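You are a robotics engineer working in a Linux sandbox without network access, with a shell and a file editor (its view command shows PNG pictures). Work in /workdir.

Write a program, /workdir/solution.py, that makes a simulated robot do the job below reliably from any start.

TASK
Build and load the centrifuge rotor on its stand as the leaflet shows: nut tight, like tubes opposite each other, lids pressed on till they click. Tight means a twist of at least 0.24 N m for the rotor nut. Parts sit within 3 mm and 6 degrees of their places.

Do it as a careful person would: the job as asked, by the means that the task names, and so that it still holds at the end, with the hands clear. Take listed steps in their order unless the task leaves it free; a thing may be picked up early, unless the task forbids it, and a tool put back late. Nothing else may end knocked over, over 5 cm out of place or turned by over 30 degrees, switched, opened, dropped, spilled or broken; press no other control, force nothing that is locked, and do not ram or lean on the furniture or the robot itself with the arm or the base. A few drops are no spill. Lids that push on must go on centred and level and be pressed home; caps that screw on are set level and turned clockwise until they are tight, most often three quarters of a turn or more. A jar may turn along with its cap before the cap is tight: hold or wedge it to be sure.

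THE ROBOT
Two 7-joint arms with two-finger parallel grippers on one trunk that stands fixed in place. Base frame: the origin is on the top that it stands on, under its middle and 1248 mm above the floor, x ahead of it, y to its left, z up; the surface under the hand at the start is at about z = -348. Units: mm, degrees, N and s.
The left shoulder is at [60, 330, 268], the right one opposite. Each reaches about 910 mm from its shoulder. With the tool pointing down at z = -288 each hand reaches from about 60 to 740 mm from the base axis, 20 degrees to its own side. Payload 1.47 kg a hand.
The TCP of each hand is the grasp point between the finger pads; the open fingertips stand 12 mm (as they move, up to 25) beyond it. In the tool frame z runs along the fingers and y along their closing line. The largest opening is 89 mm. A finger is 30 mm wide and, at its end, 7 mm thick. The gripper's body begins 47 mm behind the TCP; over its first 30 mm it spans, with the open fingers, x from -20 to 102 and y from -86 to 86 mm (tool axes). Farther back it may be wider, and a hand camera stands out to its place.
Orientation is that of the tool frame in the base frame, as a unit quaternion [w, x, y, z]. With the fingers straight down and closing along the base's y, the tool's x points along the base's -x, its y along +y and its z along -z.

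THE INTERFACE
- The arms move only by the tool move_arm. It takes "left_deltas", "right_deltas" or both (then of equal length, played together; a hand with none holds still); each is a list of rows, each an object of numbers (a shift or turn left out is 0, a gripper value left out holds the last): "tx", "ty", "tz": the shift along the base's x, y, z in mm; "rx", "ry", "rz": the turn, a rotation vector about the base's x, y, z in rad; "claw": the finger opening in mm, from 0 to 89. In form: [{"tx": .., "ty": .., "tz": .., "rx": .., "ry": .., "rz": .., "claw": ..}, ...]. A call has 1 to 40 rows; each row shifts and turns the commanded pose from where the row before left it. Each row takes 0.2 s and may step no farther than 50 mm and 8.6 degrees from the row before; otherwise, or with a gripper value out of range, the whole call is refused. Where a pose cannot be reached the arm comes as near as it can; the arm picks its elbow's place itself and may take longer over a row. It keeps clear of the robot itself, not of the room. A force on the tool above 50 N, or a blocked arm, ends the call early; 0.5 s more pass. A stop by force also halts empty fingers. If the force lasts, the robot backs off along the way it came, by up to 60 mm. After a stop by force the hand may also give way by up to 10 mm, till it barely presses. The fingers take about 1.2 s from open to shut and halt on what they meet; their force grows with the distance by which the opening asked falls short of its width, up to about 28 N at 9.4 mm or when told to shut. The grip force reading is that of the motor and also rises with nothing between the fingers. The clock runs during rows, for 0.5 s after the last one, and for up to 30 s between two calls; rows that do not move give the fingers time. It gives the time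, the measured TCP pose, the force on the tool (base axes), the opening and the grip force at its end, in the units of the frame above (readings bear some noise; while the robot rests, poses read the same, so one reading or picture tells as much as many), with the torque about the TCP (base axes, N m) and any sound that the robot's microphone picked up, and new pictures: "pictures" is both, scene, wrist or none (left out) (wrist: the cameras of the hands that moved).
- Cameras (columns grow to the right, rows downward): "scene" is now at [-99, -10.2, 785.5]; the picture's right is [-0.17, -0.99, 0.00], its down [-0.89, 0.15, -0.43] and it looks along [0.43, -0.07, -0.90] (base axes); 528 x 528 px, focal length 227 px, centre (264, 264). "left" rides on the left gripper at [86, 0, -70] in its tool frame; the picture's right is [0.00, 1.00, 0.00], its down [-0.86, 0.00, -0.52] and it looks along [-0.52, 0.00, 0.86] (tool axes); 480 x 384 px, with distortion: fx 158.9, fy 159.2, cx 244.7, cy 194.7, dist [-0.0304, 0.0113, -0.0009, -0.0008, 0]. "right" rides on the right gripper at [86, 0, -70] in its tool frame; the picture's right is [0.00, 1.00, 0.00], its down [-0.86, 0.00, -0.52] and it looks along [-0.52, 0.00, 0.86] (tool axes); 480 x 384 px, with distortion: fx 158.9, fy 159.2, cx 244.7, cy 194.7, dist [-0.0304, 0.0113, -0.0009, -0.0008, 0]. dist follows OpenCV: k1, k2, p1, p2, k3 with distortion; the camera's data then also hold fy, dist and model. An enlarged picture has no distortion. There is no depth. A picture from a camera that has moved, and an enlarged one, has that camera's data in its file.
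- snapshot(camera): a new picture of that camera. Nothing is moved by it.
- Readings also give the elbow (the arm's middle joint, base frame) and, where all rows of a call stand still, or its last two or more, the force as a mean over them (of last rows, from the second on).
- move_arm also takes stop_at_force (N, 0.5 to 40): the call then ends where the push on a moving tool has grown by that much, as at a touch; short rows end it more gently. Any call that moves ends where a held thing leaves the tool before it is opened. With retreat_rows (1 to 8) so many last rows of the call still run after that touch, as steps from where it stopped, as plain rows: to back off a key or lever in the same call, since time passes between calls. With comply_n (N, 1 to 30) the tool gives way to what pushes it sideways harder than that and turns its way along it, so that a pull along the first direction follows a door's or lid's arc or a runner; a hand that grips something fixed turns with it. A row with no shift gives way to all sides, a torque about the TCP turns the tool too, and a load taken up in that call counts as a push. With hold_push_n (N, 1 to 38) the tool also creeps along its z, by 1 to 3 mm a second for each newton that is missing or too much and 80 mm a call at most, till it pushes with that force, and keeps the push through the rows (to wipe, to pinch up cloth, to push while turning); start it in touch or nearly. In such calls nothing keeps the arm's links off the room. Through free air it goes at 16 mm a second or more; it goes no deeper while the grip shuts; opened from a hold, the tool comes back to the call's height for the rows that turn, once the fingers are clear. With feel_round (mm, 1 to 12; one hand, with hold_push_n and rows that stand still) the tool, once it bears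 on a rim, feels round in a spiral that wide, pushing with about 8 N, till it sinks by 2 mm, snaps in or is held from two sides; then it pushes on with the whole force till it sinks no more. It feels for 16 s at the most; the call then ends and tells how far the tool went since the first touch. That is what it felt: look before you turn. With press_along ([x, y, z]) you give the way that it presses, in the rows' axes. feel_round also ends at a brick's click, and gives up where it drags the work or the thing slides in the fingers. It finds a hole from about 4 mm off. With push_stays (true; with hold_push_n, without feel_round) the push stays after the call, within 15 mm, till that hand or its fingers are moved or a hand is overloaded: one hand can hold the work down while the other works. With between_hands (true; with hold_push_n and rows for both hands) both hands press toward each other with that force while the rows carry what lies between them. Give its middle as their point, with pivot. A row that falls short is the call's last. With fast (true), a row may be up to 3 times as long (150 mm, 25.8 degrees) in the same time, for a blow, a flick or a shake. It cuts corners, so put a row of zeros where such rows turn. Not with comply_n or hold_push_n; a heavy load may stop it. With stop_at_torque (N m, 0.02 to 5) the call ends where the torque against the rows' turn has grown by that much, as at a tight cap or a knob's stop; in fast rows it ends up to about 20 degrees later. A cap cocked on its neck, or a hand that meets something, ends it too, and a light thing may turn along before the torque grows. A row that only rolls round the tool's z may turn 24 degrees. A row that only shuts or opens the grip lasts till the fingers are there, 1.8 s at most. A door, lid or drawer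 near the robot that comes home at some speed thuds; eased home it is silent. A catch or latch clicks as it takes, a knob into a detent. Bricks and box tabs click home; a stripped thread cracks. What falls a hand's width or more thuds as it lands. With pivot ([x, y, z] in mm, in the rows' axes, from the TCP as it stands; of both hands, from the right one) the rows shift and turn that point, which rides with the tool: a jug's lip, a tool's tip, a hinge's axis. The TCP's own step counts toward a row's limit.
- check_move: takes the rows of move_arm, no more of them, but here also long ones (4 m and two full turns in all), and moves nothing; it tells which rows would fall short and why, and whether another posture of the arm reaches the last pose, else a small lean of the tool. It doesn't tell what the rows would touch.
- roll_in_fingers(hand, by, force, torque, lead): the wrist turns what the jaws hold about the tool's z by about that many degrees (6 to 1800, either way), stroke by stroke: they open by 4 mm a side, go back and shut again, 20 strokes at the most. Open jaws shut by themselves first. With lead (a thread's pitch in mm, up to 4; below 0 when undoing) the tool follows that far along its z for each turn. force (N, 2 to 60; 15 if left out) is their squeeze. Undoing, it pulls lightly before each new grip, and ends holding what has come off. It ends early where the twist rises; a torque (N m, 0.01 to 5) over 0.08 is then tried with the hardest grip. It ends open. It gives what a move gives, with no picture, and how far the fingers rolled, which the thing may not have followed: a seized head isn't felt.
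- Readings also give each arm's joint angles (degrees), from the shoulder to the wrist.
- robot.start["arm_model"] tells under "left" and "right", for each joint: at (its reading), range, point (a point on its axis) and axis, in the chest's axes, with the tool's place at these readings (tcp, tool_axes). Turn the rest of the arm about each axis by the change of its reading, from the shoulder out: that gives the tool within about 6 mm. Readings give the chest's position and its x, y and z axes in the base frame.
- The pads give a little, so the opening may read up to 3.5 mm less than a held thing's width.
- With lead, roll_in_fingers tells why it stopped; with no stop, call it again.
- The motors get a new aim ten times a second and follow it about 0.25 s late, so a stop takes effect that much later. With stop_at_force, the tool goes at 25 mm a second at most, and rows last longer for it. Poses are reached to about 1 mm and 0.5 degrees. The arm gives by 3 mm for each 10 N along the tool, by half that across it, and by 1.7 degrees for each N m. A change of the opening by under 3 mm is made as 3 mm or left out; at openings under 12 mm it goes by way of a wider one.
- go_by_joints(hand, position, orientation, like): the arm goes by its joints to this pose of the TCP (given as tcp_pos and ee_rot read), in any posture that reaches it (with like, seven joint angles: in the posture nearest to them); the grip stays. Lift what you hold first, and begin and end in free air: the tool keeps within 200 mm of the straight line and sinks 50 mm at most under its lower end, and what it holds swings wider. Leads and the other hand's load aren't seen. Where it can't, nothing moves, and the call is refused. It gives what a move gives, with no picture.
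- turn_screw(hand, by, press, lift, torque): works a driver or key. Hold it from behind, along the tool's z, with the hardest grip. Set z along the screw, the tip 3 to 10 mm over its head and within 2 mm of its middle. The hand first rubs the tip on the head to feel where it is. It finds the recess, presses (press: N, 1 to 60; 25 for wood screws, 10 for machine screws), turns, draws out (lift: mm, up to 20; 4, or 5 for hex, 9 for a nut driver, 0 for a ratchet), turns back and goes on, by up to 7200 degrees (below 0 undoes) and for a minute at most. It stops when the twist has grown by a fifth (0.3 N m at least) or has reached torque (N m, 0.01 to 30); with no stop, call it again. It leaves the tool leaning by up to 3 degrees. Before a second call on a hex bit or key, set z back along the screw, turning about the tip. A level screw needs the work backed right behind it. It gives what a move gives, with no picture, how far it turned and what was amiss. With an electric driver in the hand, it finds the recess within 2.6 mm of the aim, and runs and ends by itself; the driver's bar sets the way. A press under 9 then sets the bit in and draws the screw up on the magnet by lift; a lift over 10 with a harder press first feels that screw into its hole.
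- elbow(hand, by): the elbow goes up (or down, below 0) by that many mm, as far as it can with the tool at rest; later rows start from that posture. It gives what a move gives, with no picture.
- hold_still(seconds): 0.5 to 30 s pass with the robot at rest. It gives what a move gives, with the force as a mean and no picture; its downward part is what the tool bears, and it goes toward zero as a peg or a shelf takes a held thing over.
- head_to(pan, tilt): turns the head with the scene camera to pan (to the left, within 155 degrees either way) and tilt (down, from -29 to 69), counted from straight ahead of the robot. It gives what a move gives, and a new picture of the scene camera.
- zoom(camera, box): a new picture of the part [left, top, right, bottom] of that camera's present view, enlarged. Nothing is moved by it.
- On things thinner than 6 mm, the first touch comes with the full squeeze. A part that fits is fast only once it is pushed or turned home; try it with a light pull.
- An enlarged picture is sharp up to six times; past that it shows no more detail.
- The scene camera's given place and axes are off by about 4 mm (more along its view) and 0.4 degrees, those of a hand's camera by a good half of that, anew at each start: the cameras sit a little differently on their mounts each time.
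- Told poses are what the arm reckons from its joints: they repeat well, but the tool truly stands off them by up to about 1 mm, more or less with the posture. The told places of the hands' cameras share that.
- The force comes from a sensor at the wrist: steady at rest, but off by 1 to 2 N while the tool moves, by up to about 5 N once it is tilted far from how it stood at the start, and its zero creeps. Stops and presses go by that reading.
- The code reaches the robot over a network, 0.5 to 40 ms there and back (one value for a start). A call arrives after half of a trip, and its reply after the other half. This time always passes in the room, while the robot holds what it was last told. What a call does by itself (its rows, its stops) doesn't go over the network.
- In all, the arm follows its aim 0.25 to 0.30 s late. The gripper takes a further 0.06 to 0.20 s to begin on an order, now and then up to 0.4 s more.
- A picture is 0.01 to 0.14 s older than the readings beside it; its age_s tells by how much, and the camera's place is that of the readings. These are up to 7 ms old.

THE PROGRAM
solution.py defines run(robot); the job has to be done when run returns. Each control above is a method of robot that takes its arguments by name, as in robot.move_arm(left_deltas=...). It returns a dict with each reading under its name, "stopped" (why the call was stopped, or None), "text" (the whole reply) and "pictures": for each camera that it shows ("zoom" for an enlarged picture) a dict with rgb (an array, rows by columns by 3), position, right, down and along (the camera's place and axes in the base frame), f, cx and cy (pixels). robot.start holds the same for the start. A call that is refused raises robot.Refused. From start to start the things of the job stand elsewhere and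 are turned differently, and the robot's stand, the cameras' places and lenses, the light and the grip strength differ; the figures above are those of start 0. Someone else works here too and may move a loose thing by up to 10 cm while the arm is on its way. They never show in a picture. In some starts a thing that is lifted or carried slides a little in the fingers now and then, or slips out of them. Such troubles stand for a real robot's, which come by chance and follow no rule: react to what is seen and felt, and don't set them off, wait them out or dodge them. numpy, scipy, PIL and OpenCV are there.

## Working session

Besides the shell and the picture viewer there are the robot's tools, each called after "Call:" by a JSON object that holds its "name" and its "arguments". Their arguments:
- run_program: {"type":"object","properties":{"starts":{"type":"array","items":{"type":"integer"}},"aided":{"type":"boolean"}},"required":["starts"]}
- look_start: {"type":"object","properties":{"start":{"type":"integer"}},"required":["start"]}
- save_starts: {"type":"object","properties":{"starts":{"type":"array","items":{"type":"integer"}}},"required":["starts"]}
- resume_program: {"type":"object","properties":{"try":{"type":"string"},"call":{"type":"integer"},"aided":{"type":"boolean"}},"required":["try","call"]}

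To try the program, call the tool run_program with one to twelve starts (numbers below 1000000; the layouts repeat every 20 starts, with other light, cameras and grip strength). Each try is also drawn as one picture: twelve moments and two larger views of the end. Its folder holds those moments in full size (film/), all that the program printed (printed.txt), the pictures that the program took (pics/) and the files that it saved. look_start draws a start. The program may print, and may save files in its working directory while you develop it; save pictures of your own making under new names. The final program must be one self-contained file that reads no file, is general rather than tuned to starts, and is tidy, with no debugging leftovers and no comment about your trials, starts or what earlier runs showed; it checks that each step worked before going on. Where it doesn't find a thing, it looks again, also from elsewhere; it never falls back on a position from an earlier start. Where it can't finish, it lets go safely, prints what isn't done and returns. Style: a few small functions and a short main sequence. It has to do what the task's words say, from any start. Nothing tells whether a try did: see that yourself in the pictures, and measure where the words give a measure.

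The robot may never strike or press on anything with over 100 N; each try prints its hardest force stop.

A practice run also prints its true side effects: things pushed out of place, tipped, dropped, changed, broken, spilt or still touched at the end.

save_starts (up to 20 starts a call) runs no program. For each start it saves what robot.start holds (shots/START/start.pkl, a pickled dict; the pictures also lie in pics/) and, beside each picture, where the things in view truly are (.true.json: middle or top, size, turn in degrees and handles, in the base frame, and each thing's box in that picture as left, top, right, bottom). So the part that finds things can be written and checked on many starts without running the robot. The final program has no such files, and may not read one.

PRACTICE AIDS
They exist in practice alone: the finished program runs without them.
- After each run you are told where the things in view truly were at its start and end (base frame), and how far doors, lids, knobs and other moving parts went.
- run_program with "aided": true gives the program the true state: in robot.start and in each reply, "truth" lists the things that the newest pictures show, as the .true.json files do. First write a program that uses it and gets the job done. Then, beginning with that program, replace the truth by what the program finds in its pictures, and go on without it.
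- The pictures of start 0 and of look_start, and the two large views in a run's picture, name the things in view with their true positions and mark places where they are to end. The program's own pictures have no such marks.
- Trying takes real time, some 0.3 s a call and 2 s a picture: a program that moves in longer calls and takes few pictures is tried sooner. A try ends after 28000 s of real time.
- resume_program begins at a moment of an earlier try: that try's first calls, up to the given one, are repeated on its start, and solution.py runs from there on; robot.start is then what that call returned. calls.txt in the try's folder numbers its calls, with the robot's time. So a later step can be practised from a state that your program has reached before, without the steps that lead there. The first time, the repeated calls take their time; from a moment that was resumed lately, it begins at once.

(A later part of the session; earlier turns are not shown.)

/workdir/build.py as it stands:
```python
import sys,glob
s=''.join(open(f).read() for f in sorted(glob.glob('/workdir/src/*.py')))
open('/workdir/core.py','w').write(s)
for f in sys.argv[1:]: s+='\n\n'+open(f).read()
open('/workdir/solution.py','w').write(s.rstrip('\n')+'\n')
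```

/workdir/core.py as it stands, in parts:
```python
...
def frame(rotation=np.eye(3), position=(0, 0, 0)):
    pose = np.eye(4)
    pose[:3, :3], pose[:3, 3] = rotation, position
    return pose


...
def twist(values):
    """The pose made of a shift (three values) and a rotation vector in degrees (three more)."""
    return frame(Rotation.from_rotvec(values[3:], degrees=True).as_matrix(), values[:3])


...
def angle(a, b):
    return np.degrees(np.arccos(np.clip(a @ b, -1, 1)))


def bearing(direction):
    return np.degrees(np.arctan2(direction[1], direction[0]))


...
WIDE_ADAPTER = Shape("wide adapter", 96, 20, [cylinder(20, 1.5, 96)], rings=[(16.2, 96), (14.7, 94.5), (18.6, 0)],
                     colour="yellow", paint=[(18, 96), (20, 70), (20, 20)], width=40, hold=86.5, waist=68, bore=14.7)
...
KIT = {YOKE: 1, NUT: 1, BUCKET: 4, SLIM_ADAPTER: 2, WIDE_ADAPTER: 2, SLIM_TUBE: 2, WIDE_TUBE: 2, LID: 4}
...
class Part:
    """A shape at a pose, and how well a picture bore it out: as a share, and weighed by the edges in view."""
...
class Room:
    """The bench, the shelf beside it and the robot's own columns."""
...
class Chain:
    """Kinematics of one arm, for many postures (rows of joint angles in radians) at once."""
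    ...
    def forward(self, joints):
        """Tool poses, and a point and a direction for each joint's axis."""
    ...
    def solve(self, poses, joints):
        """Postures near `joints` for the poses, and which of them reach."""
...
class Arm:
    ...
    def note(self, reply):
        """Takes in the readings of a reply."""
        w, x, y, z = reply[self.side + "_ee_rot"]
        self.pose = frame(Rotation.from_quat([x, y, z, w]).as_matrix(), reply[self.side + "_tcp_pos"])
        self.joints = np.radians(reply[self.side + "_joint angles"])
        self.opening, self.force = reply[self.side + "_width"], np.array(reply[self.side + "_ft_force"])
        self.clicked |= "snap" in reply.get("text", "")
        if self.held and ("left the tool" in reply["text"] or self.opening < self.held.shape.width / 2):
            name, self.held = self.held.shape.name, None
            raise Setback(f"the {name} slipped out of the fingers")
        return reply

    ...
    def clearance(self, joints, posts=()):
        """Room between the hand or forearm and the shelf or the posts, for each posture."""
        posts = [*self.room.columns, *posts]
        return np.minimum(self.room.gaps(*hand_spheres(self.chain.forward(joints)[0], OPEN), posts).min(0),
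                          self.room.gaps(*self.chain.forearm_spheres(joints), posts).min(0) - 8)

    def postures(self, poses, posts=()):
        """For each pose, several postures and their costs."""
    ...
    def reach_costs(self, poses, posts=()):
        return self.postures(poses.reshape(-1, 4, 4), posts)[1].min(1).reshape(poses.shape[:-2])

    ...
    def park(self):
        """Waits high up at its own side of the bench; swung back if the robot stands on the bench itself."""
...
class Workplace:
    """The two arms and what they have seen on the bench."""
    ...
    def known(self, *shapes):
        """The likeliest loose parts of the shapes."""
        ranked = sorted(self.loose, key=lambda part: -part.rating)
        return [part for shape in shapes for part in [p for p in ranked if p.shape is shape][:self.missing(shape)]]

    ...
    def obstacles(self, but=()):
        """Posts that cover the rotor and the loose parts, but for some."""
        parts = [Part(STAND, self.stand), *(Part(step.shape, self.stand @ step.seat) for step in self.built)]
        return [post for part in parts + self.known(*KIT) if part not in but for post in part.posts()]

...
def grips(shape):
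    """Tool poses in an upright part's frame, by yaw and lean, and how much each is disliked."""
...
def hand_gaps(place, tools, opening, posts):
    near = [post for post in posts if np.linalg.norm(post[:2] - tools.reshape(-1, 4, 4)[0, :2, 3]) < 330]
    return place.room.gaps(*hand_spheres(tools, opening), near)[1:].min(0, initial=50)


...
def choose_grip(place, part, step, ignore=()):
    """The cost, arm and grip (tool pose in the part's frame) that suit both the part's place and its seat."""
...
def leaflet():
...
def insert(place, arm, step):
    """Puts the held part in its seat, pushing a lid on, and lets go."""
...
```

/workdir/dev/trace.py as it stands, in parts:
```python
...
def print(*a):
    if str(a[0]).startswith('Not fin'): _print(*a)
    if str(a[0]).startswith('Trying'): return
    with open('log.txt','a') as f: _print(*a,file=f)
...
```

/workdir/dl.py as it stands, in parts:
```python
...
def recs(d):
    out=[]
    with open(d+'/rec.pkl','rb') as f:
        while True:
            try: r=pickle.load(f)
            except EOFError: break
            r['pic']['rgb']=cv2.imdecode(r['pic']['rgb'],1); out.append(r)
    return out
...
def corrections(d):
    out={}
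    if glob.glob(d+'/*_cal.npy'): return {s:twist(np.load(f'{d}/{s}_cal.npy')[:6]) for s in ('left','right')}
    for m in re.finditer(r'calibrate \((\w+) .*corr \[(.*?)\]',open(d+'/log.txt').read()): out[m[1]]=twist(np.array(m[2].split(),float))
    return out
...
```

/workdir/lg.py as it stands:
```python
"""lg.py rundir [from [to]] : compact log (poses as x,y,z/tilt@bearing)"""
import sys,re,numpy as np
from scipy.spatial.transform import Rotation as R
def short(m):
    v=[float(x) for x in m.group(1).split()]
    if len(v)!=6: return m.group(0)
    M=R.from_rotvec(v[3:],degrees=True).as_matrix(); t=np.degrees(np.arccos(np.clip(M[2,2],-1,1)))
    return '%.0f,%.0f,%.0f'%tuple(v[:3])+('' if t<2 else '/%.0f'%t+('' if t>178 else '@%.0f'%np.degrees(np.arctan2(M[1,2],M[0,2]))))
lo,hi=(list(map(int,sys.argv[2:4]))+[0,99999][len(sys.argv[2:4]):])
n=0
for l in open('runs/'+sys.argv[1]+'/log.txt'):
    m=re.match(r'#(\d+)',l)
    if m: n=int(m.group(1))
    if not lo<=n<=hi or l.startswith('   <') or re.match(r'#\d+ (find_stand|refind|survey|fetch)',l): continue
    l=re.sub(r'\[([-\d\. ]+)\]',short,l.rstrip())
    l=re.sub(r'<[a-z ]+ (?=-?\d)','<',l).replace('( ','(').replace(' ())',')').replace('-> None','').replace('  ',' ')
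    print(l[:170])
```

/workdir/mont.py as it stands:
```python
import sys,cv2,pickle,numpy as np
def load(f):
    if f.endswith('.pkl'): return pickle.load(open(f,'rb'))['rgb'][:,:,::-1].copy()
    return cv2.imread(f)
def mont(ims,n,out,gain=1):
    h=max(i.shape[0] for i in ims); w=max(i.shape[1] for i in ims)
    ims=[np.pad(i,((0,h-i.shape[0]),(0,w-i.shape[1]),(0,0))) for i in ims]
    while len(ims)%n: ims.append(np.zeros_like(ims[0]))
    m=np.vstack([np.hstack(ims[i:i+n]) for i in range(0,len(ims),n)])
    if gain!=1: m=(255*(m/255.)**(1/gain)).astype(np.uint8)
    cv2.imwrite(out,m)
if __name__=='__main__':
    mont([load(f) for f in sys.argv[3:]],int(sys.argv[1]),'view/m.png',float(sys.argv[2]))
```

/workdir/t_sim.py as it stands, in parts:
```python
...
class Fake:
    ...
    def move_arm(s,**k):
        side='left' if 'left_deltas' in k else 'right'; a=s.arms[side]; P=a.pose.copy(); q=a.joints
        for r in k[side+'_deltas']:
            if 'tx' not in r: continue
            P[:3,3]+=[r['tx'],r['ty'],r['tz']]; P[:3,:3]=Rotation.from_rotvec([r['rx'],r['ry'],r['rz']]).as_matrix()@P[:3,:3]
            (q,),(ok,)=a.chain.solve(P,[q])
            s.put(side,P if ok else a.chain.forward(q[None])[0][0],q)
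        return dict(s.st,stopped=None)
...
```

```bash
cd /workdir && python3 lg.py 024_start2 100 | cut -c1-150 | head -70
```

```text
== step 0 yoke at call 132
#147 approach (right <472,-304,-349 r0.72> 0,0,20/180) -> <472,-302,-349 r0.60>
#158 look_at_held (right) <-0,-0,20/180 r0.57>
#159 measure (right [stand] (5 5 0.70)) -> <414,-74,-348 r0.72> nominal 414,-74,-348
#164  move_arm: the right tool went since the first touch: [-0.5, -0.4, -0.4]
#164 lower_into_seat (right [yoke] 414,-74,-264) -> short -0.8
#169 measure (right [yoke] (4 4 6)) -> <413,-74,-265 r0.63> nominal 414,-74,-264
== step 1 nut at call 169
#182 !! the nut is not where it was
#197 suspects ( nut) -> (<156,-403,-348 r0.74> <155,-403,-328/180 r0.74> <153,-403,-328/180 r0.74> <153,-405,-328/180 r0.74> <164,-409,-331/90@140 r0.
#205 !! the right arm finds no way to [ 54. -404. -167.]
#205 examine (<156,-403,-348 r0.74>) (<157,-402,-348 r0.76>)
#205 !! the nut is out of reach
#213 suspects ( nut) -> (<151,-403,-328/180 r0.70> <151,-401,-328/180 r0.70> <157,-400,-348 r0.70> <145,-405,-331/90@10 r0.42> <-131,-304,-331/90@20 r
#221 !! the right arm finds no way to [ 49. -403. -167.]
#221 examine (<151,-403,-328/180 r0.70>) (<157,-402,-348 r0.76>)
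#221 !! the nut is out of reach
#229 suspects ( nut) -> (<157,-402,-348 r0.73> <153,-403,-328/180 r0.73> <-138,-301,-331/90@-10 r0.17> <147,-408,-331/90@30 r0.16>)
#238 !! the right arm finds no way to [ 55. -402. -167.]
#238 examine (<157,-402,-348 r0.73>) (<157,-401,-348 r0.77>)
#238 !! the nut is out of reach
#246 suspects ( nut) -> (<152,-403,-328/180 r0.72> <157,-402,-348 r0.71> <168,-401,-331/90@-170 r0.18> <-133,-303,-331/90@20 r0.11>)
#254 !! the right arm finds no way to [ 50. -403. -167.]
#254 examine (<152,-403,-328/180 r0.72>) (<157,-401,-348 r0.78>)
#254 !! the nut is out of reach
#262 suspects ( nut) -> (<157,-401,-348 r0.71> <151,-404,-328/180 r0.71> <151,-402,-328/180 r0.71> <153,-402,-328/180 r0.71>)
#270 !! the right arm finds no way to [ 55. -402. -167.]
#270 examine (<157,-401,-348 r0.71>) (<157,-402,-348 r0.79>)
#270 !! the nut is out of reach
#278 suspects ( nut) -> (<157,-402,-348 r0.71> <159,-402,-348 r0.71> <151,-403,-328/180 r0.71> <145,-400,-331/90@-10 r0.42> <-131,-302,-331/90@20 r0.1
#286 !! the right arm finds no way to [ 55. -402. -167.]
#286 examine (<157,-402,-348 r0.71>) (<157,-402,-348 r0.78>)
#286 !! the nut is out of reach
#294 suspects ( nut) -> (<151,-403,-328/180 r0.72> <158,-402,-348 r0.71> <157,-402,-348 r0.71> <166,-405,-331/90@160 r0.21> <-131,-302,-331/90@20 r0.1
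#302 !! the right arm finds no way to [ 49. -403. -167.]
#302 examine (<151,-403,-328/180 r0.72>) (<157,-402,-348 r0.75>)
#302 !! the nut is out of reach
#310 suspects ( nut) -> (<151,-402,-328/180 r0.71> <151,-403,-328/180 r0.70> <157,-403,-348 r0.70> <157,-401,-348 r0.70>)
#318 !! the right arm finds no way to [ 49. -402. -167.]
#318 examine (<151,-402,-328/180 r0.71>) (<157,-401,-348 r0.77>)
#318 !! the nut is out of reach
#326 suspects ( nut) -> (<152,-403,-328/180 r0.71> <152,-401,-328/180 r0.71> <158,-402,-348 r0.71> <150,-411,-331/90@50 r0.30> <-136,-301,-331/90@0 r0
#334 !! the right arm finds no way to [ 49. -403. -167.]
#334 examine (<152,-403,-328/180 r0.71>) (<157,-401,-348 r0.75>)
#334 !! the nut is out of reach
#342 suspects ( nut) -> (<152,-403,-328/180 r0.70> <157,-402,-348 r0.70> <166,-405,-331/90@160 r0.21> <-123,-307,-331/90@60 r0.17>)
#350 !! the right arm finds no way to [ 49. -403. -167.]
#350 examine (<152,-403,-328/180 r0.70>) (<157,-402,-348 r0.76>)
#350 !! the nut is out of reach
#358 suspects ( nut) -> (<151,-403,-328/180 r0.70> <157,-402,-348 r0.70> <155,-413,-331/90@70 r0.39> <-122,-305,-331/90@70 r0.18>)
#366 !! the right arm finds no way to [ 49. -403. -167.]
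#366 examine (<151,-403,-328/180 r0.70>) (<157,-401,-348 r0.77>)
#366 !! the nut is out of reach
#375 suspects ( nut) -> (<152,-403,-328/180 r0.69> <152,-401,-328/180 r0.69> <158,-402,-348 r0.69> <151,-411,-331/90@50 r0.29> <-112,-282,-331/90@-100
#384 !! the right arm finds no way to [ 50. -404. -167.]
#384 examine (<152,-403,-328/180 r0.69>) (<157,-402,-348 r0.76>)
#384 !! the nut is out of reach
#392 suspects ( nut) -> (<157,-402,-348 r0.70> <151,-402,-328/180 r0.69> <151,-401,-328/180 r0.69> <153,-402,-328/180 r0.69> <145,-400,-331/90@-10 r0.
#400 !! the right arm finds no way to [ 55. -402. -167.]
#400 examine (<157,-402,-348 r0.70>) (<157,-402,-348 r0.78>)
#400 !! the nut is out of reach
Not finished: the nut could not be put in its place. Still to be put on the rotor: nut, bucket, bucket, bucket, bucket, slim adapter, slim adapter, wi
```

```bash
cd /workdir && python3 lg.py 024_start21 643 706| cut -c1-130 | uniq -c -f1 | head -50; awk '$1>=660 && $1<=706' runs/024_start21/state.txt | cut -c1-150 | awk 'NR%2==0'
```

```text
      1 #643 measure (right [wide adapter] (4 4 6)) -> <180,71,33 r0.71> nominal 180,70,32
      1 == step 9 wide adapter at call 643
     16 #658 refused go_by_joints it found no way there; nothing moved
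      1 #673 !! the left arm finds no way to [ 239. -337. 109.]
      5 #673 refused go_by_joints it found no way there; nothing moved
      1 #681 !! the right arm finds no way to [ 239. -337. 109.]
     17 #687 refused go_by_joints it found no way there; nothing moved
      1 #695 !! the left arm finds no way to [ 239. -337. 109.]
     16 #696 refused go_by_joints it found no way there; nothing moved
      1 #701 !! the left arm finds no way to [ 239. -337. 109.]
     12 #701 refused go_by_joints it found no way there; nothing moved
      1 #701 !! the left arm finds no way to [-100. 720. 419.]
     12 #702 refused go_by_joints it found no way there; nothing moved
      1 #702 !! the left arm finds no way to [ 239. -337. 109.]
     12 #702 refused go_by_joints it found no way there; nothing moved
      1 #702 !! the left arm finds no way to [-100. 720. 419.]
     16 #703 refused go_by_joints it found no way there; nothing moved
      1 #703 !! the left arm finds no way to [ 239. -337. 109.]
     12 #703 refused go_by_joints it found no way there; nothing moved
      1 #703 !! the left arm finds no way to [-100. 720. 419.]
     16 #704 refused go_by_joints it found no way there; nothing moved
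      1 #704 !! the left arm finds no way to [ 239. -337. 109.]
     12 #704 refused go_by_joints it found no way there; nothing moved
      1 #704 !! the left arm finds no way to [-100. 720. 419.]
      8 #705 refused go_by_joints it found no way there; nothing moved
      1 #705 !! the left arm finds no way to [ 239. -337. 109.]
     12 #705 refused go_by_joints it found no way there; nothing moved
      1 #705 !! the left arm finds no way to [-100. 720. 419.]
      8 #706 refused go_by_joints it found no way there; nothing moved
      1 #706 !! the left arm finds no way to [ 239. -337. 109.]
      1 Not finished: the wide adapter could not be put in its place. Still to be put on the rotor: wide adapter, slim tube, slim tube, wi
     12 #706 refused go_by_joints it found no way there; nothing moved
      1 #706 !! the left arm finds no way to [-100. 720. 419.]
661 go_by_joints approach 1079.2 [263.8, -295.5, 313.5] 56.1 0.0 [0.5, 0.3, -0.4] [-99.8, -720.1, 418.6] 88.9 0.0 [-0.4, 0.3, 0.0]
663 go_by_joints approach 1082.1 [433.2, -214.4, 428.1] 56.1 0.0 [0.1, 0.2, -1.1] [-99.8, -720.1, 418.6] 88.9 0.1 [-0.2, 0.3, 0.1]
665 go_by_joints approach 1085.6 [557.2, 146.3, 743.3] 56.1 0.1 [-0.5, 0.4, -0.5] [-99.7, -720.1, 418.6] 88.9 0.0 [-0.3, 0.3, 0.1]
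667 go_by_joints approach 1089.6 [303.0, 496.7, 857.9] 56.1 0.1 [0.5, 1.1, -0.8] [-99.9, -720.1, 418.7] 88.9 0.1 [-0.1, 0.3, 0.1]
669 go_by_joints approach 1093.0 [114.3, 432.0, 833.3] 56.1 0.1 [1.0, 0.9, -0.1] [-99.7, -720.1, 418.6] 88.9 0.0 [-0.1, 0.3, 0.0]
671 go_by_joints approach 1096.6 [122.7, 507.9, 724.3] 56.1 0.0 [-0.6, 0.0, -0.1] [-99.7, -720.2, 418.6] 88.9 0.1 [-0.1, 0.3, 0.0]
673 go_by_joints approach 1099.6 [-71.9, 540.4, 631.0] 56.1 0.0 [-0.1, -0.1, -0.2] [-99.6, -720.3, 418.6] 88.9 0.0 [-0.2, 0.2, 0.0]
675 go_by_joints fetch 1112.8 [-227.4, 498.0, 540.9] 56.1 0.1 [-0.4, 0.5, -0.2] [-99.9, -720.1, 418.6] 88.9 0.0 [-0.2, 0.3, -0.1]
677 go_by_joints fetch 1116.5 [-107.5, 533.7, 632.9] 56.1 0.1 [-0.2, 0.3, -0.4] [-100.0, -720.1, 418.6] 88.9 0.0 [0.0, 0.4, 0.1]
679 go_by_joints fetch 1120.2 [-100.2, 720.4, 418.2] 56.1 0.0 [0.4, 0.8, -0.5] [-99.9, -720.1, 418.6] 88.9 0.1 [-0.1, 0.3, -0.1]
681 move_arm fetch 1122.5 [-100.1, 719.3, 419.5] 56.1 0.0 [0.4, 0.6, -0.5] [-99.9, -720.1, 418.6] 56.1 0.0 [-0.1, 0.3, -0.2]
683 go_by_joints approach 1126.8 [136.2, 710.3, 422.6] 56.1 0.0 [0.7, 0.3, -0.9] [-99.8, -720.2, 418.6] 56.1 0.0 [0.0, 0.4, -0.1]
685 go_by_joints approach 1130.4 [375.6, 390.5, 418.4] 56.1 0.0 [0.2, 0.2, -0.6] [-99.8, -720.1, 418.6] 56.1 0.1 [0.0, 0.4, 0.0]
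687 go_by_joints approach 1133.4 [470.6, -91.3, 396.9] 56.1 0.1 [0.0, 0.6, -0.9] [-100.2, -720.3, 418.6] 56.1 0.0 [-0.1, 0.4, -0.1]
689 go_by_joints approach 1135.5 [321.7, -267.2, 323.7] 56.1 0.2 [0.3, 0.6, -0.5] [-100.0, -719.9, 418.4] 56.1 0.1 [-0.1, 0.1, -0.2]
691 go_by_joints approach 1137.5 [269.6, -299.5, 301.8] 56.1 0.0 [0.2, 0.5, -0.4] [-99.8, -719.9, 418.3] 56.1 0.1 [-0.1, 0.3, -0.1]
693 go_by_joints approach 1140.3 [259.3, -303.6, 299.2] 56.1 0.1 [0.2, 0.7, -0.1] [-99.8, -719.9, 418.4] 56.1 0.0 [-0.1, 0.2, -0.3]
695 go_by_joints approach 1142.1 [259.0, -303.4, 301.0] 56.1 0.0 [0.3, 0.7, -0.5] [-99.8, -719.9, 418.4] 56.1 0.1 [-0.1, 0.1, -0.1]
697 go_by_joints approach 1144.7 [259.2, -303.3, 301.8] 56.1 0.0 [0.5, 0.6, -0.5] [-99.8, -719.9, 418.3] 56.1 0.0 [0.0, 0.1, -0.3]
699 go_by_joints approach 1146.4 [259.1, -303.3, 303.1] 56.1 0.0 [0.2, 0.6, -0.6] [-99.8, -719.9, 418.4] 56.1 0.1 [0.0, 0.1, -0.2]
701 go_by_joints approach 1148.1 [259.1, -303.2, 304.3] 56.1 0.1 [0.1, 0.4, -0.3] [-99.8, -719.9, 418.3] 56.1 0.0 [-0.1, 0.1, -0.1]
703 move_arm fetch 1154.0 [259.1, -303.2, 304.2] 56.1 0.0 [0.4, 0.6, -0.4] [-99.8, -719.9, 418.3] 56.1 0.1 [0.0, 0.0, -0.2]
705 move_arm fetch 1160.8 [259.1, -303.2, 304.2] 56.1 0.1 [0.3, 0.4, -0.4] [-99.8, -719.9, 418.4] 56.1 0.1 [0.0, 0.1, -0.1]
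```

```bash
cd /workdir && grep -n '== step\|!!' runs/024_start1/log.txt | cut -c1-110 | tail -60
```

```text
24:== step 0 yoke at call 158
25:#174 !! the yoke is not where it was
34:== step 1 nut at call 238
47:== step 2 bucket at call 289
56:== step 3 bucket at call 344
63:== step 4 bucket at call 379
64:#382 !! the left arm finds no way to [161. 466.  98.]
73:#403 !! the right arm finds no way to [112. 225.  96.]
80:== step 5 bucket at call 443
85:#460 !! the right arm finds no way to [112. 225.  96.]
90:#475 !! the left arm finds no way to [112. 225.  99.]
95:#482 !! the left arm finds no way to [112. 225.  99.]
102:== step 6 slim adapter at call 519
107:#535 !! the left arm finds no way to [ 124. -230.  110.]
116:#546 !! the left arm finds no way to [ 124. -230.  112.]
123:== step 7 slim adapter at call 587
126:#603 !! the right arm finds no way to [ 88. -31. 148.]
135:== step 8 wide adapter at call 660
152:#667 !! the left arm finds no way to [ 238. -337.  110.]
159:== step 9 wide adapter at call 707
160:#710 !! the right arm finds no way to [ 238. -338.  110.]
177:#745 !! the left arm finds no way to [ 238. -338.  110.]
194:#746 !! the left arm finds no way to [-100.  720.  420.]
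213:#768 !! the left arm finds no way to [ 238. -338.  110.]
230:#772 !! the left arm finds no way to [ 238. -338.  110.]
231:#779 !! the right arm finds no way to [ 238. -338.  110.]
248:#799 !! the left arm finds no way to [ 238. -338.  110.]
255:== step 10 slim tube at call 837
262:== step 11 slim tube at call 868
265:#883 !! the right arm finds no way to [ 83.  -5. 169.]
270:#907 !! the right arm finds no way to [ 83.  -4. 169.]
279:== step 12 wide tube at call 958
282:#982 !! the wide tube slipped out of the fingers
287:#1013 !! the wide tube slipped out of the fingers
296:== step 13 wide tube at call 1065
303:== step 14 lid at call 1096
310:== step 15 lid at call 1131
313:#1145 !! the right arm finds no way to [ 85.   4. 164.]
318:#1182 !! the left arm finds no way to [ 87. -30. 164.]
338:#1210 !! the left arm finds no way to [ 209. -244.   52.]
347:#1219 !! the left arm finds no way to [ 139. -149.   53.]
364:#1226 !! the left arm finds no way to [ 209. -244.   52.]
365:#1233 !! the right arm finds no way to [ 139. -149.   53.]
366:#1234 !! the right arm finds no way to [ 209. -244.   52.]
369:#1250 !! the left arm finds no way to [ 87. -30. 164.]
374:#1281 !! the left arm finds no way to [ 87. -30. 164.]
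383:#1310 !! the right arm finds no way to [ 227. -158.   52.]
384:#1312 !! the right arm finds no way to [ 138. -149.   52.]
385:#1313 !! the right arm finds no way to [ 208. -243.   52.]
388:#1333 !! the left arm finds no way to [ 87. -30. 164.]
403:#1349 !! the left arm finds no way to [ 208. -243.   52.]
421:#1349 !! the left arm finds no way to [-100.  720.  420.]
```

```bash
cd /workdir && export OMP_NUM_THREADS=1 OPENBLAS_NUM_THREADS=1 && python3 build.py && cat > fake.py <<'E'
"""offline kinematic stand-in, built from a saved run state"""
from core import *
import core,pickle
np.set_printoptions(suppress=True,precision=0,linewidth=200)
class Fake:
    class Refused(Exception): pass
    def __init__(s,start): s.start=start; s.st=dict(start); s.ch={x:Chain(start,x) for x in('left','right')}; s.n=0; s.gap=99; s.path=[]
    def put(s,side,pose,q):
        x,y,z,w=Rotation.from_matrix(pose[:3,:3]).as_quat(); s.st.update({side+'_ee_rot':[w,x,y,z],side+'_tcp_pos':pose[:3,3].copy(),side+'_joint angles':np.degrees(q),'stopped':None})
        s.gap=min(s.gap,s.arms[side].clearance(q[None])[0]); s.path.append((side,q)); return dict(s.st)
    def go_by_joints(s,hand,position,orientation,like):
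        s.n+=1; w,x,y,z=orientation; return s.put(hand,frame(Rotation.from_quat([x,y,z,w]).as_matrix(),position),np.radians(like))
    def move_arm(s,**k):
        side='left' if 'left_deltas' in k else 'right'; a=s.arms[side]; P=a.pose.copy(); q=a.joints
        for r in k[side+'_deltas']:
            if 'tx' not in r: continue
            P[:3,3]+=[r['tx'],r['ty'],r['tz']]; P[:3,:3]=Rotation.from_rotvec([r['rx'],r['ry'],r['rz']]).as_matrix()@P[:3,:3]
            (q,),(ok,)=a.chain.solve(P,[q])
            s.put(side,P if ok else a.chain.forward(q[None])[0][0],q)
        return dict(s.st,stopped=None)
def load(run,i):
    d=pickle.load(open(f'runs/{run}/state{i}.pkl','rb')); rb=Fake(d['start']); s=Workplace.__new__(Workplace)
    s.arms=[Arm(rb,x) for x in('left','right')]; rb.arms={a.side:a for a in s.arms}
    s.room=Room(**d['room']); s.stand=d['stand']; s.rack=d['rack']; s.tried=[]; s.sites=d['sites']; s.active=s.arms[d['active']]
    for a,x in zip(s.arms,d['arms']): a.correction,a.stand,a.mount,a.lens,a.size=x; a.room=s.room
    if hasattr(s,'link'): s.link()
    steps=leaflet(); names={x.name:x for x in KIT}; s.loose=[Part(names[n],p,r) for n,p,r in d['loose']]; s.built=steps[:i]
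    for st,seat in zip(steps,d['seats']): st.put=seat
    return rb,s,steps
E
cat > /tmp/a.py <<'E'
import sys; sys.path.insert(0,'/workdir')
from fake import *
rb,pl,steps=load('024_start21',9)
L,R=pl.arms
print(np.degrees(R.chain.limits)); print(R.chain.points, R.chain.axes*10, np.degrees(R.chain.zero)); print(vars(pl.room))
L.park(); R.park()
part=pl.known(WIDE_ADAPTER)[0]
poses,dis=grips(part.shape); tools=part.pose@poses
np.set_printoptions(precision=0)
for a in (L,R): print(a.side); print(a.reach_costs(tools).T)
print(hand_gaps(pl,tools,56,pl.obstacles(but=(part,))).T)
for k in range(4):
    cost,arm,grip=choose_grip(pl,part,steps[9]); tool=part.pose@grip; pl.tried.append((arm,tool))
    (o,),(c,)=arm.postures([tool]); print(arm.side,cost,bearing(tool[:3,0]),angle(tool[:3,2],-Z),np.degrees(o[c.argmin()]),c)
    g=o[c.argmin()]; print('  elbow',arm.chain.forward(g[None])[1][0,3],'wrist',arm.chain.forward(g[None])[1][0,5])
E
python3 /tmp/a.py
```

```text
[[-175. -116. -175.   -3. -175.  -95. -175.]
 [ 175.  118.  175.  181.  175.  178.  175.]]
[[  60. -330.  268.]
 [  60. -330.  268.]
 [ -17. -556.  438.]
 [  21. -543.  472.]
 [ 294. -353.  584.]
 [ 294. -353.  584.]
 [ 351. -302.  487.]] [[  0.   0.  10.]
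 [ -9.   3.   0.]
 [ -3.  -8.   6.]
 [ -6.   6.   5.]
 [  7.   7.   1.]
 [ -7.   7.  -0.]
 [  0.   0. -10.]] [  71.  -54.  -38.  129.  -31.   98. -138.]
{'bench': np.float64(-1.3308720770406464), 'edge': np.float64(523.3140777316739), 'free_side': -1, 'shelf_top': np.float64(349.6691279229594), 'columns': [(60, 330, 55, 330), (60, -330, 55, 330), (0, 0, 45, 900)]}
left
[[ 2.  2.  2.  3.  3.  4.  4. 10.  2.  2.  2.  4.  6.  3.  1.  1.  1.  1.  1.  1.  1.  1.  2.  2.]
 [12. 16. inf inf inf inf inf inf inf inf inf  5.  2.  1.  1.  1.  1.  1.  1.  1.  1.  1.  2.  6.]
 [ 2.  2.  2.  2.  3.  3.  4.  5.  2.  2.  2. 11. inf 10.  5. 11. inf inf inf inf inf inf inf  5.]
 [inf inf inf inf inf inf inf inf inf inf inf inf  8.  1.  1.  1.  1.  1.  1.  1.  1.  2.  4. 13.]
 [ 9.  2.  2.  2.  3.  3.  3.  3.  2.  2.  4. inf inf inf inf inf inf inf inf inf inf inf inf inf]]
right
[[inf inf inf inf inf inf inf inf  7. 19. 16. 16. 15. 15. 15. 15.  5. 14.  5. 14. 14. 16. 19. inf]
 [ 6.  5. inf  5.  8.  8. inf 10. 10.  6.  5.  8.  8.  8.  7.  8.  8.  9.  4.  8.  6. inf inf  6.]
 [ 3.  3.  4.  6. 11. 18.  6.  9.  6. inf inf 14. inf 12. inf  4.  8.  7. 15.  9.  5.  4.  3.  3.]
 [18. 15.  6.  9.  8. inf inf  5.  3.  2.  5.  5.  6.  6.  6.  4.  4.  8. 17. inf  8.  7.  8. 17.]
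 [ 1.  1.  1.  2.  3.  5. 15. inf  9.  7.  9. inf inf 18.  5.  8.  9. inf 10.  3.  2.  1.  1.  1.]]
[[25. 18. 15. 19. 27. 33. 42. 50. 50. 50. 40. 32. 25. 18. 15. 19. 27. 33. 42. 48. 47. 49. 40. 32.]
 [25. 22. 17. 17. 24. 31. 39. 47. 49. 47. 38. 30. 22. 17. 17. 23. 26. 33. 40. 48. 50. 47. 39. 31.]
 [22. 17. 17. 23. 26. 33. 40. 48. 50. 47. 39. 31. 25. 22. 17. 17. 24. 31. 39. 37. 34. 38. 38. 30.]
 [25. 23. 18. 16. 20. 28. 34. 38. 39. 38. 33. 27. 19. 16. 18. 23. 26. 31. 38. 46. 50. 45. 36. 30.]
 [19. 16. 18. 23. 26. 31. 38. 46. 50. 45. 36. 30. 25. 23. 18. 16. 20. 28. 32. 26. 22. 27. 33. 27.]]
left 2.1252609663462816 -90.00000000000001 0.0 [ 72.  54.   7.  57.  -6.  70. -13.] [ 8.  1.  2.  1. inf inf]
  elbow [139.  75. 400.] wrist [ 222. -263.  355.]
right 5.5322252110944135 -120.00000000000001 8.537736462515939e-07 [ -55.  -23.   41.  156. -159.  -44.  -92.] [14. inf inf inf inf  5.]
  elbow [  44. -248.  554.] wrist [ 303. -378.  355.]
left 6.20284153842193 -135.0 0.0 [ 78.  54.  -5.  57.   5.  70. -62.] [ 4.  1.  1.  2.  1. inf]
  elbow [121.  70. 400.] wrist [ 217. -265.  355.]
left 10.31820878927575 -59.999999999999986 0.0 [78. 54. -7. 57.  6. 70. 13.] [ 8.  1.  4.  1. inf inf]
  elbow [119.  70. 400.] wrist [ 216. -265.  355.]
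```

```bash
cd /workdir && grep '== step\|!!' runs/024_start3/log.txt | cut -c1-90 | head -40; n=$(grep '== step 10' runs/024_start3/log.txt | awk '{print $NF}'); python3 lg.py 024_start3 $n $((n+200)) | cut -c1-170 | head -40
```

```text
== step 0 yoke at call 135
== step 1 nut at call 171
== step 2 bucket at call 220
== step 3 bucket at call 251
== step 4 bucket at call 284
== step 5 bucket at call 317
== step 6 slim adapter at call 352
== step 7 slim adapter at call 413
== step 8 wide adapter at call 447
== step 9 wide adapter at call 478
== step 10 slim tube at call 509
#577 !! the slim tube doesn't sit in its place
#736 !! the slim tube doesn't go in
#882 !! the slim tube doesn't go in
#1024 !! the slim tube doesn't go in
#1174 !! the slim tube doesn't go in
#1198 !! the left arm finds no way to [ -61.  278. -165.]
#1198 !! the left arm finds no way to [ 114.  377. -165.]
#1317 !! the slim tube doesn't go in
#1470 !! the slim tube doesn't go in
#1611 !! the slim tube doesn't go in
#1643 !! the left arm finds no way to [ 115.  379. -165.]
#1793 !! the slim tube doesn't go in
#1802 !! something is in the way of the slim tube
#1834 !! the left arm finds no way to [   2.  285. -165.]
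#1959 !! the slim tube is out of reach
#2030 !! the left arm finds no way to [   7.  285. -165.]
#2077 !! the slim tube is out of reach
#2090 !! the left arm finds no way to [   1.  285. -165.]
#2102 !! the left arm finds no way to [  37.  159. -165.]
#2205 !! the slim tube is out of reach
#2287 !! the left arm finds no way to [   5.  285. -165.]
#2334 !! the slim tube is out of reach
#2347 !! the left arm finds no way to [   2.  286. -165.]
#2378 !! the left arm finds no way to [  87.  322. -111.]
#2460 !! the slim tube is out of reach
#509 measure (left [wide adapter] (4 4 6)) -> <464,-52,-314 r0.69> nominal 464,-52,-315
== step 10 slim tube at call 509
#522 approach (left <376,354,-342 r0.54> 0,0,128/180) -> <376,354,-342 r0.49>
#531 look_at_held (left) <-9,0,129/177@7 r0.43>
#532 measure (left [slim adapter] (5 5 0.70)) -> <393,20,-315 r0.82> nominal 393,21,-315
#537  move_arm: the left tool went since the first touch: [-5.3, 5.4, -42.1] | stopped in row 10 (left hand): it sank and bears again, or is held from two sides; the comm
#537 lower_into_seat (left [slim tube] 393,20,-310) -> short 48.8
#542 look_at_held (left) <-15,1,126/171@3 r0.28>
#543 measure (left [slim adapter] (5 5 0.70)) -> <394,20,-315 r0.66> nominal 393,21,-315
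#548  move_arm: the left tool went since the first touch: [-5.2, 5.0, -6.8] | stopped in row 10 (left hand): it sank and bears again, or is held from two sides; the comma
#548 lower_into_seat (left [slim tube] 394,20,-310) -> short 12.1
#555 look_at_held (left) <-26,-1,129/167@2 r0.26>
#556 measure (left [slim adapter] (5 5 0.70)) -> <394,21,-315 r0.30> nominal 393,21,-315
#560 lower_into_seat (left [slim tube] 394,21,-310) -> short -5.1
#564 measure (left [slim tube] (4 4 6)) -> <397,19,-308 r0.19> nominal 394,21,-310
#571 measure (left [slim tube] (4 4 6)) -> <398,21,-316 r0.21> nominal 394,21,-310
#577 measure (left [slim tube] (4 4 6)) -> <394,17,-316 r0.23> nominal 394,21,-310
#577 !! the slim tube doesn't sit in its place
#581 suspects ( slim tube) -> ()
#584 suspects ( slim tube) -> ()
#589 suspects ( slim tube) -> ()
#600 suspects ( slim tube) -> ()
#605 suspects ( slim tube) -> ()
#614 suspects ( slim tube) -> ()
#621 suspects ( slim tube) -> ()
#628 suspects ( slim tube) -> ()
#634 suspects ( slim tube) -> ()
#640 suspects ( slim tube) -> ()
#646 suspects ( slim tube) -> ()
#652 suspects ( slim tube) -> ()
#658 suspects ( slim tube) -> ()
#664 suspects ( slim tube) -> ()
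#669 suspects ( slim tube) -> ()
#674 suspects ( slim tube) -> ()
#680 suspects ( slim tube) -> ()
#687 suspects ( slim tube) -> ()
#693 suspects ( slim tube) -> ()
#708 approach (left <266,355,-342 r0.53> 0,0,128/180) -> <263,354,-343 r0.52>
```

View /workdir/runs/024_start3/film.png

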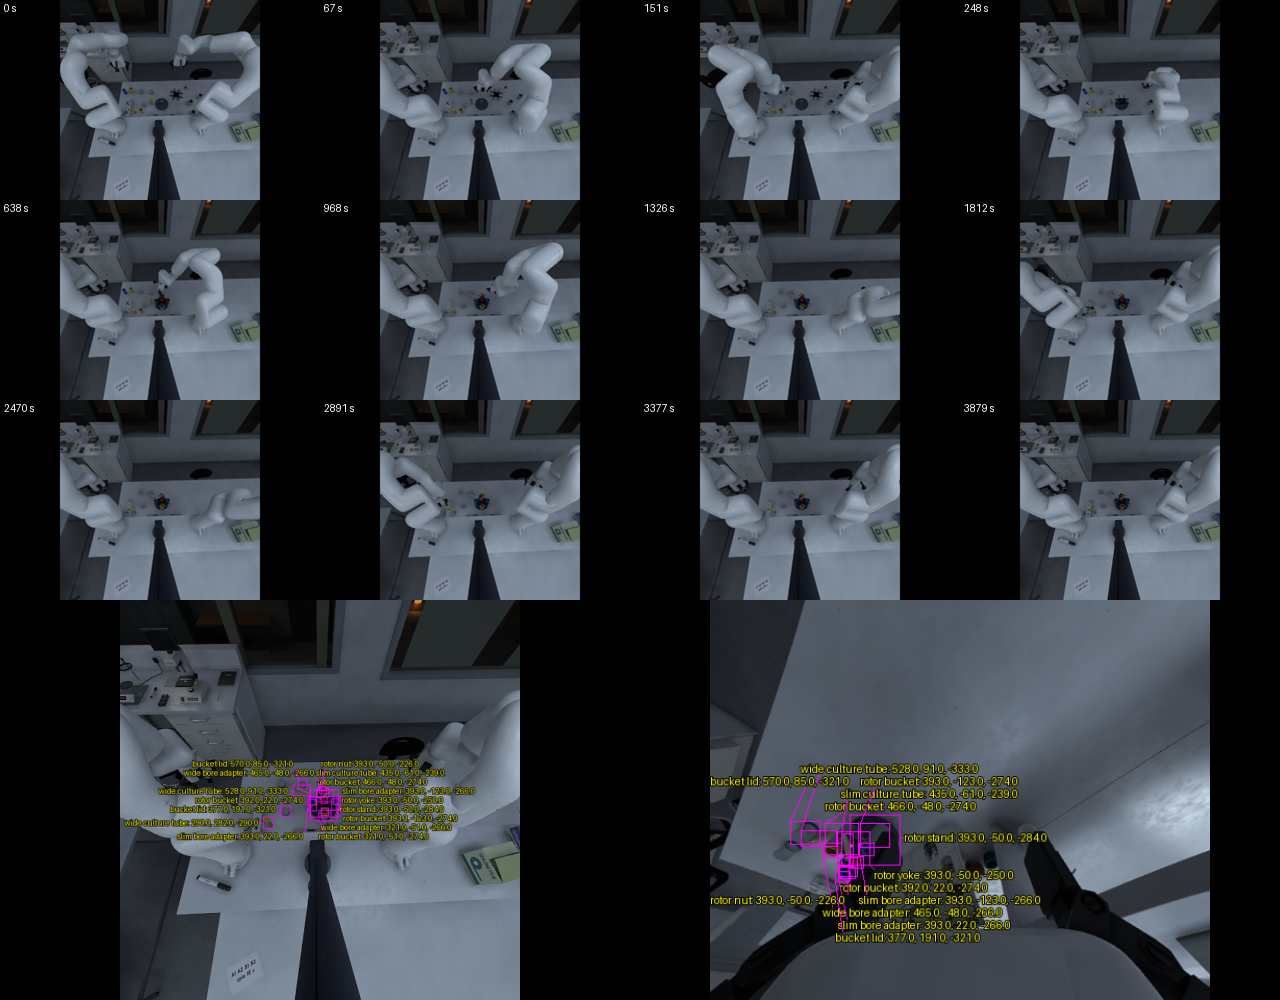

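```bash
cd /workdir && cat show.py; python3 lg.py 024_start3 693 900 | cut -c1-150 | grep -v suspects | head -40; python3 show.py runs/024_start3 3 522 531 532 542 555 564
```

```text
"""show.py rundir cols n1 n2-n3 ...: recorded pictures with the printed fits"""
from dl import *
import sys
d=sys.argv[1]; R=recs(d); C=corrections(d) or corrections(open(d+'/solution.py').read().split("_RESUME=('")[1].split("'")[0]); txt=open(d+'/log.txt').read().split('\n')
want=set()
for a in sys.argv[3:]:
    lo,hi=(a.split('-')*2)[:2]; want|=set(range(int(lo),int(hi)+1))
names={s.name:s for s in (*KIT,STAND)}; ims=[]
for r in R:
    if r['n'] in want:
        items=[]
        v=mkview(r,C) if r['cam']!='scene' else View(r['pic'])
        for l in txt:
            if l.startswith(f"#{r['n']} "):
                for m in re.finditer(r'<([a-z ]+) \[(.*?)\]',l):
                    P=twist(np.array(m[2].split(),float)); items.append((names[m[1]],toolpose(r)@P if 'held' in l else P))
        im=draw(r['pic'],v,items); cv2.putText(im,f"{r['n']} {r['tag']}",(4,14),0,.5,(0,255,255),1); ims.append(im)
        if r['truth'] and r['cam']!='scene':
            T=toolpose(r); t=min(r['truth'],key=lambda t:np.linalg.norm(np.array(t['centre'])-apply(T,[0,0,50]))); print(r['n'],r['tag'],'tcp',T[:3,3],'yaw %.1f'%np.degrees(np.arctan2(T[1,0],T[0,0])),t['name'],t['centre'],t['yaw'],t['tilt'])
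mont(ims,int(sys.argv[2]),'view/m.png')
#708 approach (left <266,355,-342 r0.53> 0,0,128/180) -> <263,354,-343 r0.52>
#717 look_at_held (left) <-0,1,128/180 r0.48>
#718 measure (left [slim adapter] (5 5 0.70)) -> <394,22,-315 r0.60> nominal 393,21,-315
#720 lower_into_seat (left [slim tube] 394,22,-310) -> short 109.4
#725 look_at_held (left) <-1,1,128/180 r0.47>
#726 measure (left [slim adapter] (5 5 0.70)) -> <394,21,-315 r0.59> nominal 393,21,-315
#728 lower_into_seat (left [slim tube] 394,21,-310) -> short 108.4
#733 look_at_held (left) <-10,1,128/176@-0 r0.48>
#734 measure (left [slim adapter] (5 5 0.70)) -> <394,21,-315 r0.59> nominal 393,21,-315
#736 lower_into_seat (left [slim tube] 394,21,-310) -> short 109.2
#736 !! the slim tube doesn't go in
#743 look_at_held (left) <-10,1,128/176@-2 r0.37>
#747 put_down (left 263,354,-343) 
#854 approach (left <263,354,-343 r1.00> 0,0,128/180) -> <262,352,-343 r0.49>
#863 look_at_held (left) <0,1,129/180 r0.41>
#864 measure (left [slim adapter] (5 5 0.70)) -> <395,20,-315 r0.51> nominal 393,21,-315
#866 lower_into_seat (left [slim tube] 395,20,-310) -> short 108.7
#871 look_at_held (left) <-0,1,129/180 r0.45>
#872 measure (left [slim adapter] (5 5 0.70)) -> <395,21,-315 r0.57> nominal 393,21,-315
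#874 lower_into_seat (left [slim tube] 395,21,-310) -> short 108.4
#879 look_at_held (left) <-0,1,129/180 r0.46>
#880 measure (left [slim adapter] (5 5 0.70)) -> <395,20,-315 r0.58> nominal 393,21,-315
#882 lower_into_seat (left [slim tube] 395,20,-310) -> short 108.5
#882 !! the slim tube doesn't go in
#889 look_at_held (left) <-0,0,129/180 r0.54>
#893 put_down (left 262,352,-343) 
531 look_at_held tcp [370.4  46.7 -43.5] yaw -46.3 slim culture tube [370.0, 48.0, -112.0] 44.0 1
532 measure tcp [370.4  46.7 -43.5] yaw -46.3 slim culture tube [370.0, 48.0, -112.0] 44.0 1
542 look_at_held tcp [370.8  46.1 -41.4] yaw -46.2 slim culture tube [383.0, 30.0, -105.0] 38.0 23
555 look_at_held tcp [365.8  50.7 -43.7] yaw -46.3 slim culture tube [394.0, 19.0, -90.0] 34.0 52
564 measure tcp [ 383.6   32.8 -140.6] yaw -46.7 slim culture tube [431.0, -18.0, -210.0] 42.0 90
```

View /workdir/view/m.png

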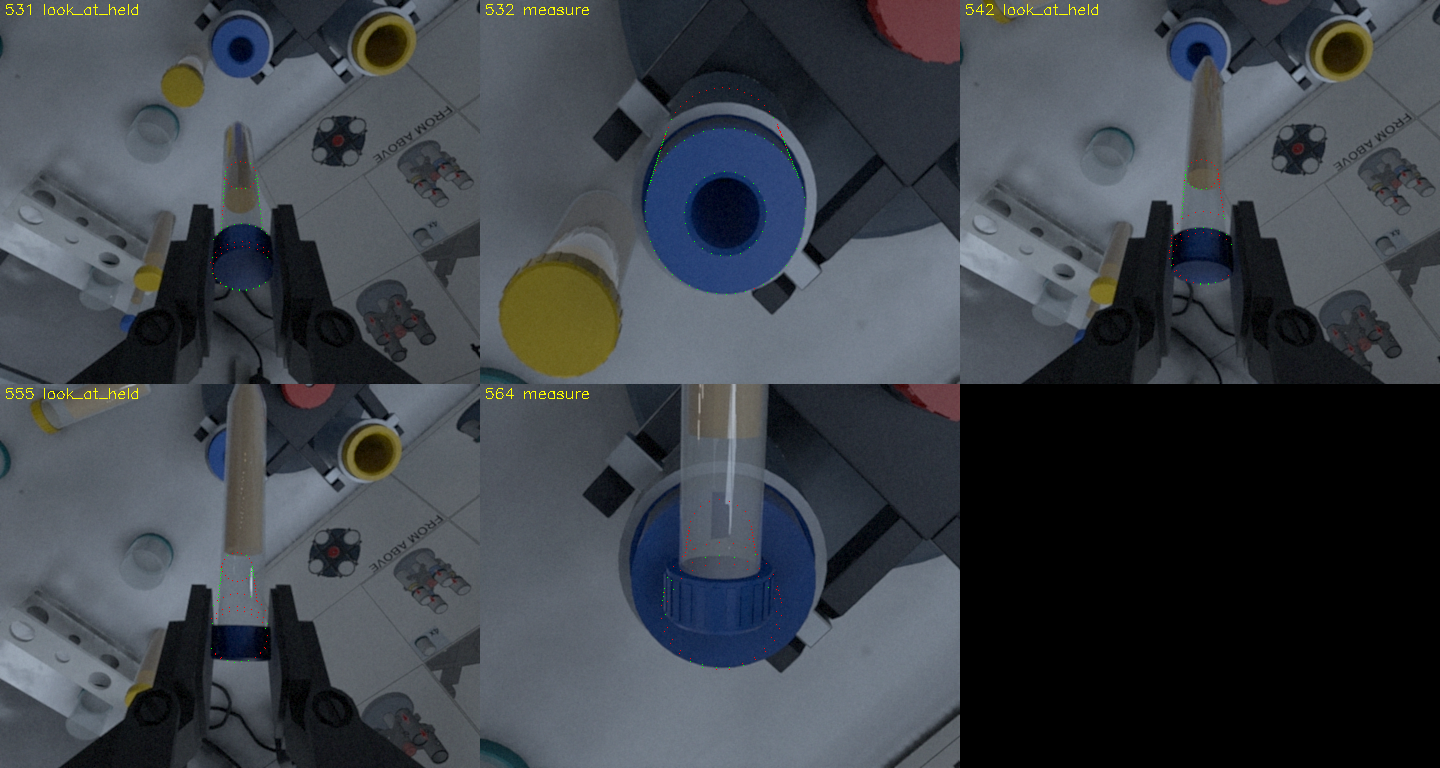

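```bash
cd /workdir && export OMP_NUM_THREADS=1 OPENBLAS_NUM_THREADS=1 && cat dl.py && cat > mk_held.py <<'E'
from dl import *
import glob
out=[]
for d in sorted(glob.glob('runs/018_*')+glob.glob('runs/024_*')):
    C=corrections(d); txt=open(d+'/log.txt').read().split('\n'); prior=None; info={}
    for l in txt:
        m=re.match(r'#(\d+) fetch .*-> (left|right) <([a-z ]+) \[(.*?)\]',l)
        if m: prior=(m[3],twist(np.array(m[4].split(),float)))
        m=re.match(r'#(\d+) look_at_held .*<([a-z ]+) \[(.*?)\] r([\d.]+)',l)
        if m: P=twist(np.array(m[3].split(),float)); info[int(m[1])]=(m[2],prior[1],P,float(m[4])); prior=(m[2],P)
    for r in recs(d):
        if r['n'] in info and r['tag']=='look_at_held':
            out.append(dict(d=d,r=r,C=C,name=info[r['n']][0],prior=info[r['n']][1],fit=info[r['n']][2],rating=info[r['n']][3]))
pickle.dump(out,open('held.pkl','wb')); print(len(out))
E
python3 mk_held.py
```

```text
import pickle, numpy as np, cv2, glob
from core import *
from mont import mont
np.set_printoptions(suppress=True,precision=2,linewidth=200)
def recs(d):
    out=[]
    with open(d+'/rec.pkl','rb') as f:
        while True:
            try: r=pickle.load(f)
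            except EOFError: break
            r['pic']['rgb']=cv2.imdecode(r['pic']['rgb'],1); out.append(r)
    return out
def draw(pic,view,items,gam=1.3):
    im=(255*(pic['rgb'][:,:,::-1]/255.)**(1/gam)).astype(np.uint8).copy()
    for sh,pose in items:
        _,px,n=view.edges(sh,pose)
        if len(px)==0: continue
        o,t=view.offsets(px,n)
        for p,g in zip(px,t*np.exp(-o**2/2)):
            im[int(round(p[1])),int(round(p[0]))]=(0,255,0) if g>.3 else (0,0,255)
    return im
def toolpose(r):
    s=r['cam']; w,x,y,z=r['state'][s+'_ee_rot']
    return frame(Rotation.from_quat([x,y,z,w]).as_matrix(),r['state'][s+'_tcp_pos'])
SH={'rotor stand':STAND,'rotor yoke':YOKE,'rotor nut':NUT,'rotor bucket':BUCKET,'slim bore adapter':SLIM_ADAPTER,'wide bore adapter':WIDE_ADAPTER,'slim culture tube':SLIM_TUBE,'wide culture tube':WIDE_TUBE,'bucket lid':LID}
def tpose(t): return at(turn(Z,t['yaw']),[*t['centre'][:2],t['foot_top_z'][0]])
def alltruth(R):
    th={}
    for r in R:
        for t in r['truth'] or []: th[(t['name'],tuple(t['centre']))]=t
    return list(th.values())
import re
def corrections(d):
    out={}
    if glob.glob(d+'/*_cal.npy'): return {s:twist(np.load(f'{d}/{s}_cal.npy')[:6]) for s in ('left','right')}
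    for m in re.finditer(r'calibrate \((\w+) .*corr \[(.*?)\]',open(d+'/log.txt').read()): out[m[1]]=twist(np.array(m[2].split(),float))
    return out
def mkview(r,C):
    v=View(r['pic'],C.get(r['cam'],np.eye(4))); v.blockers=[(toolpose(r),finger_solids(r['state'][r['cam']+'_width']))]; return v
447
```

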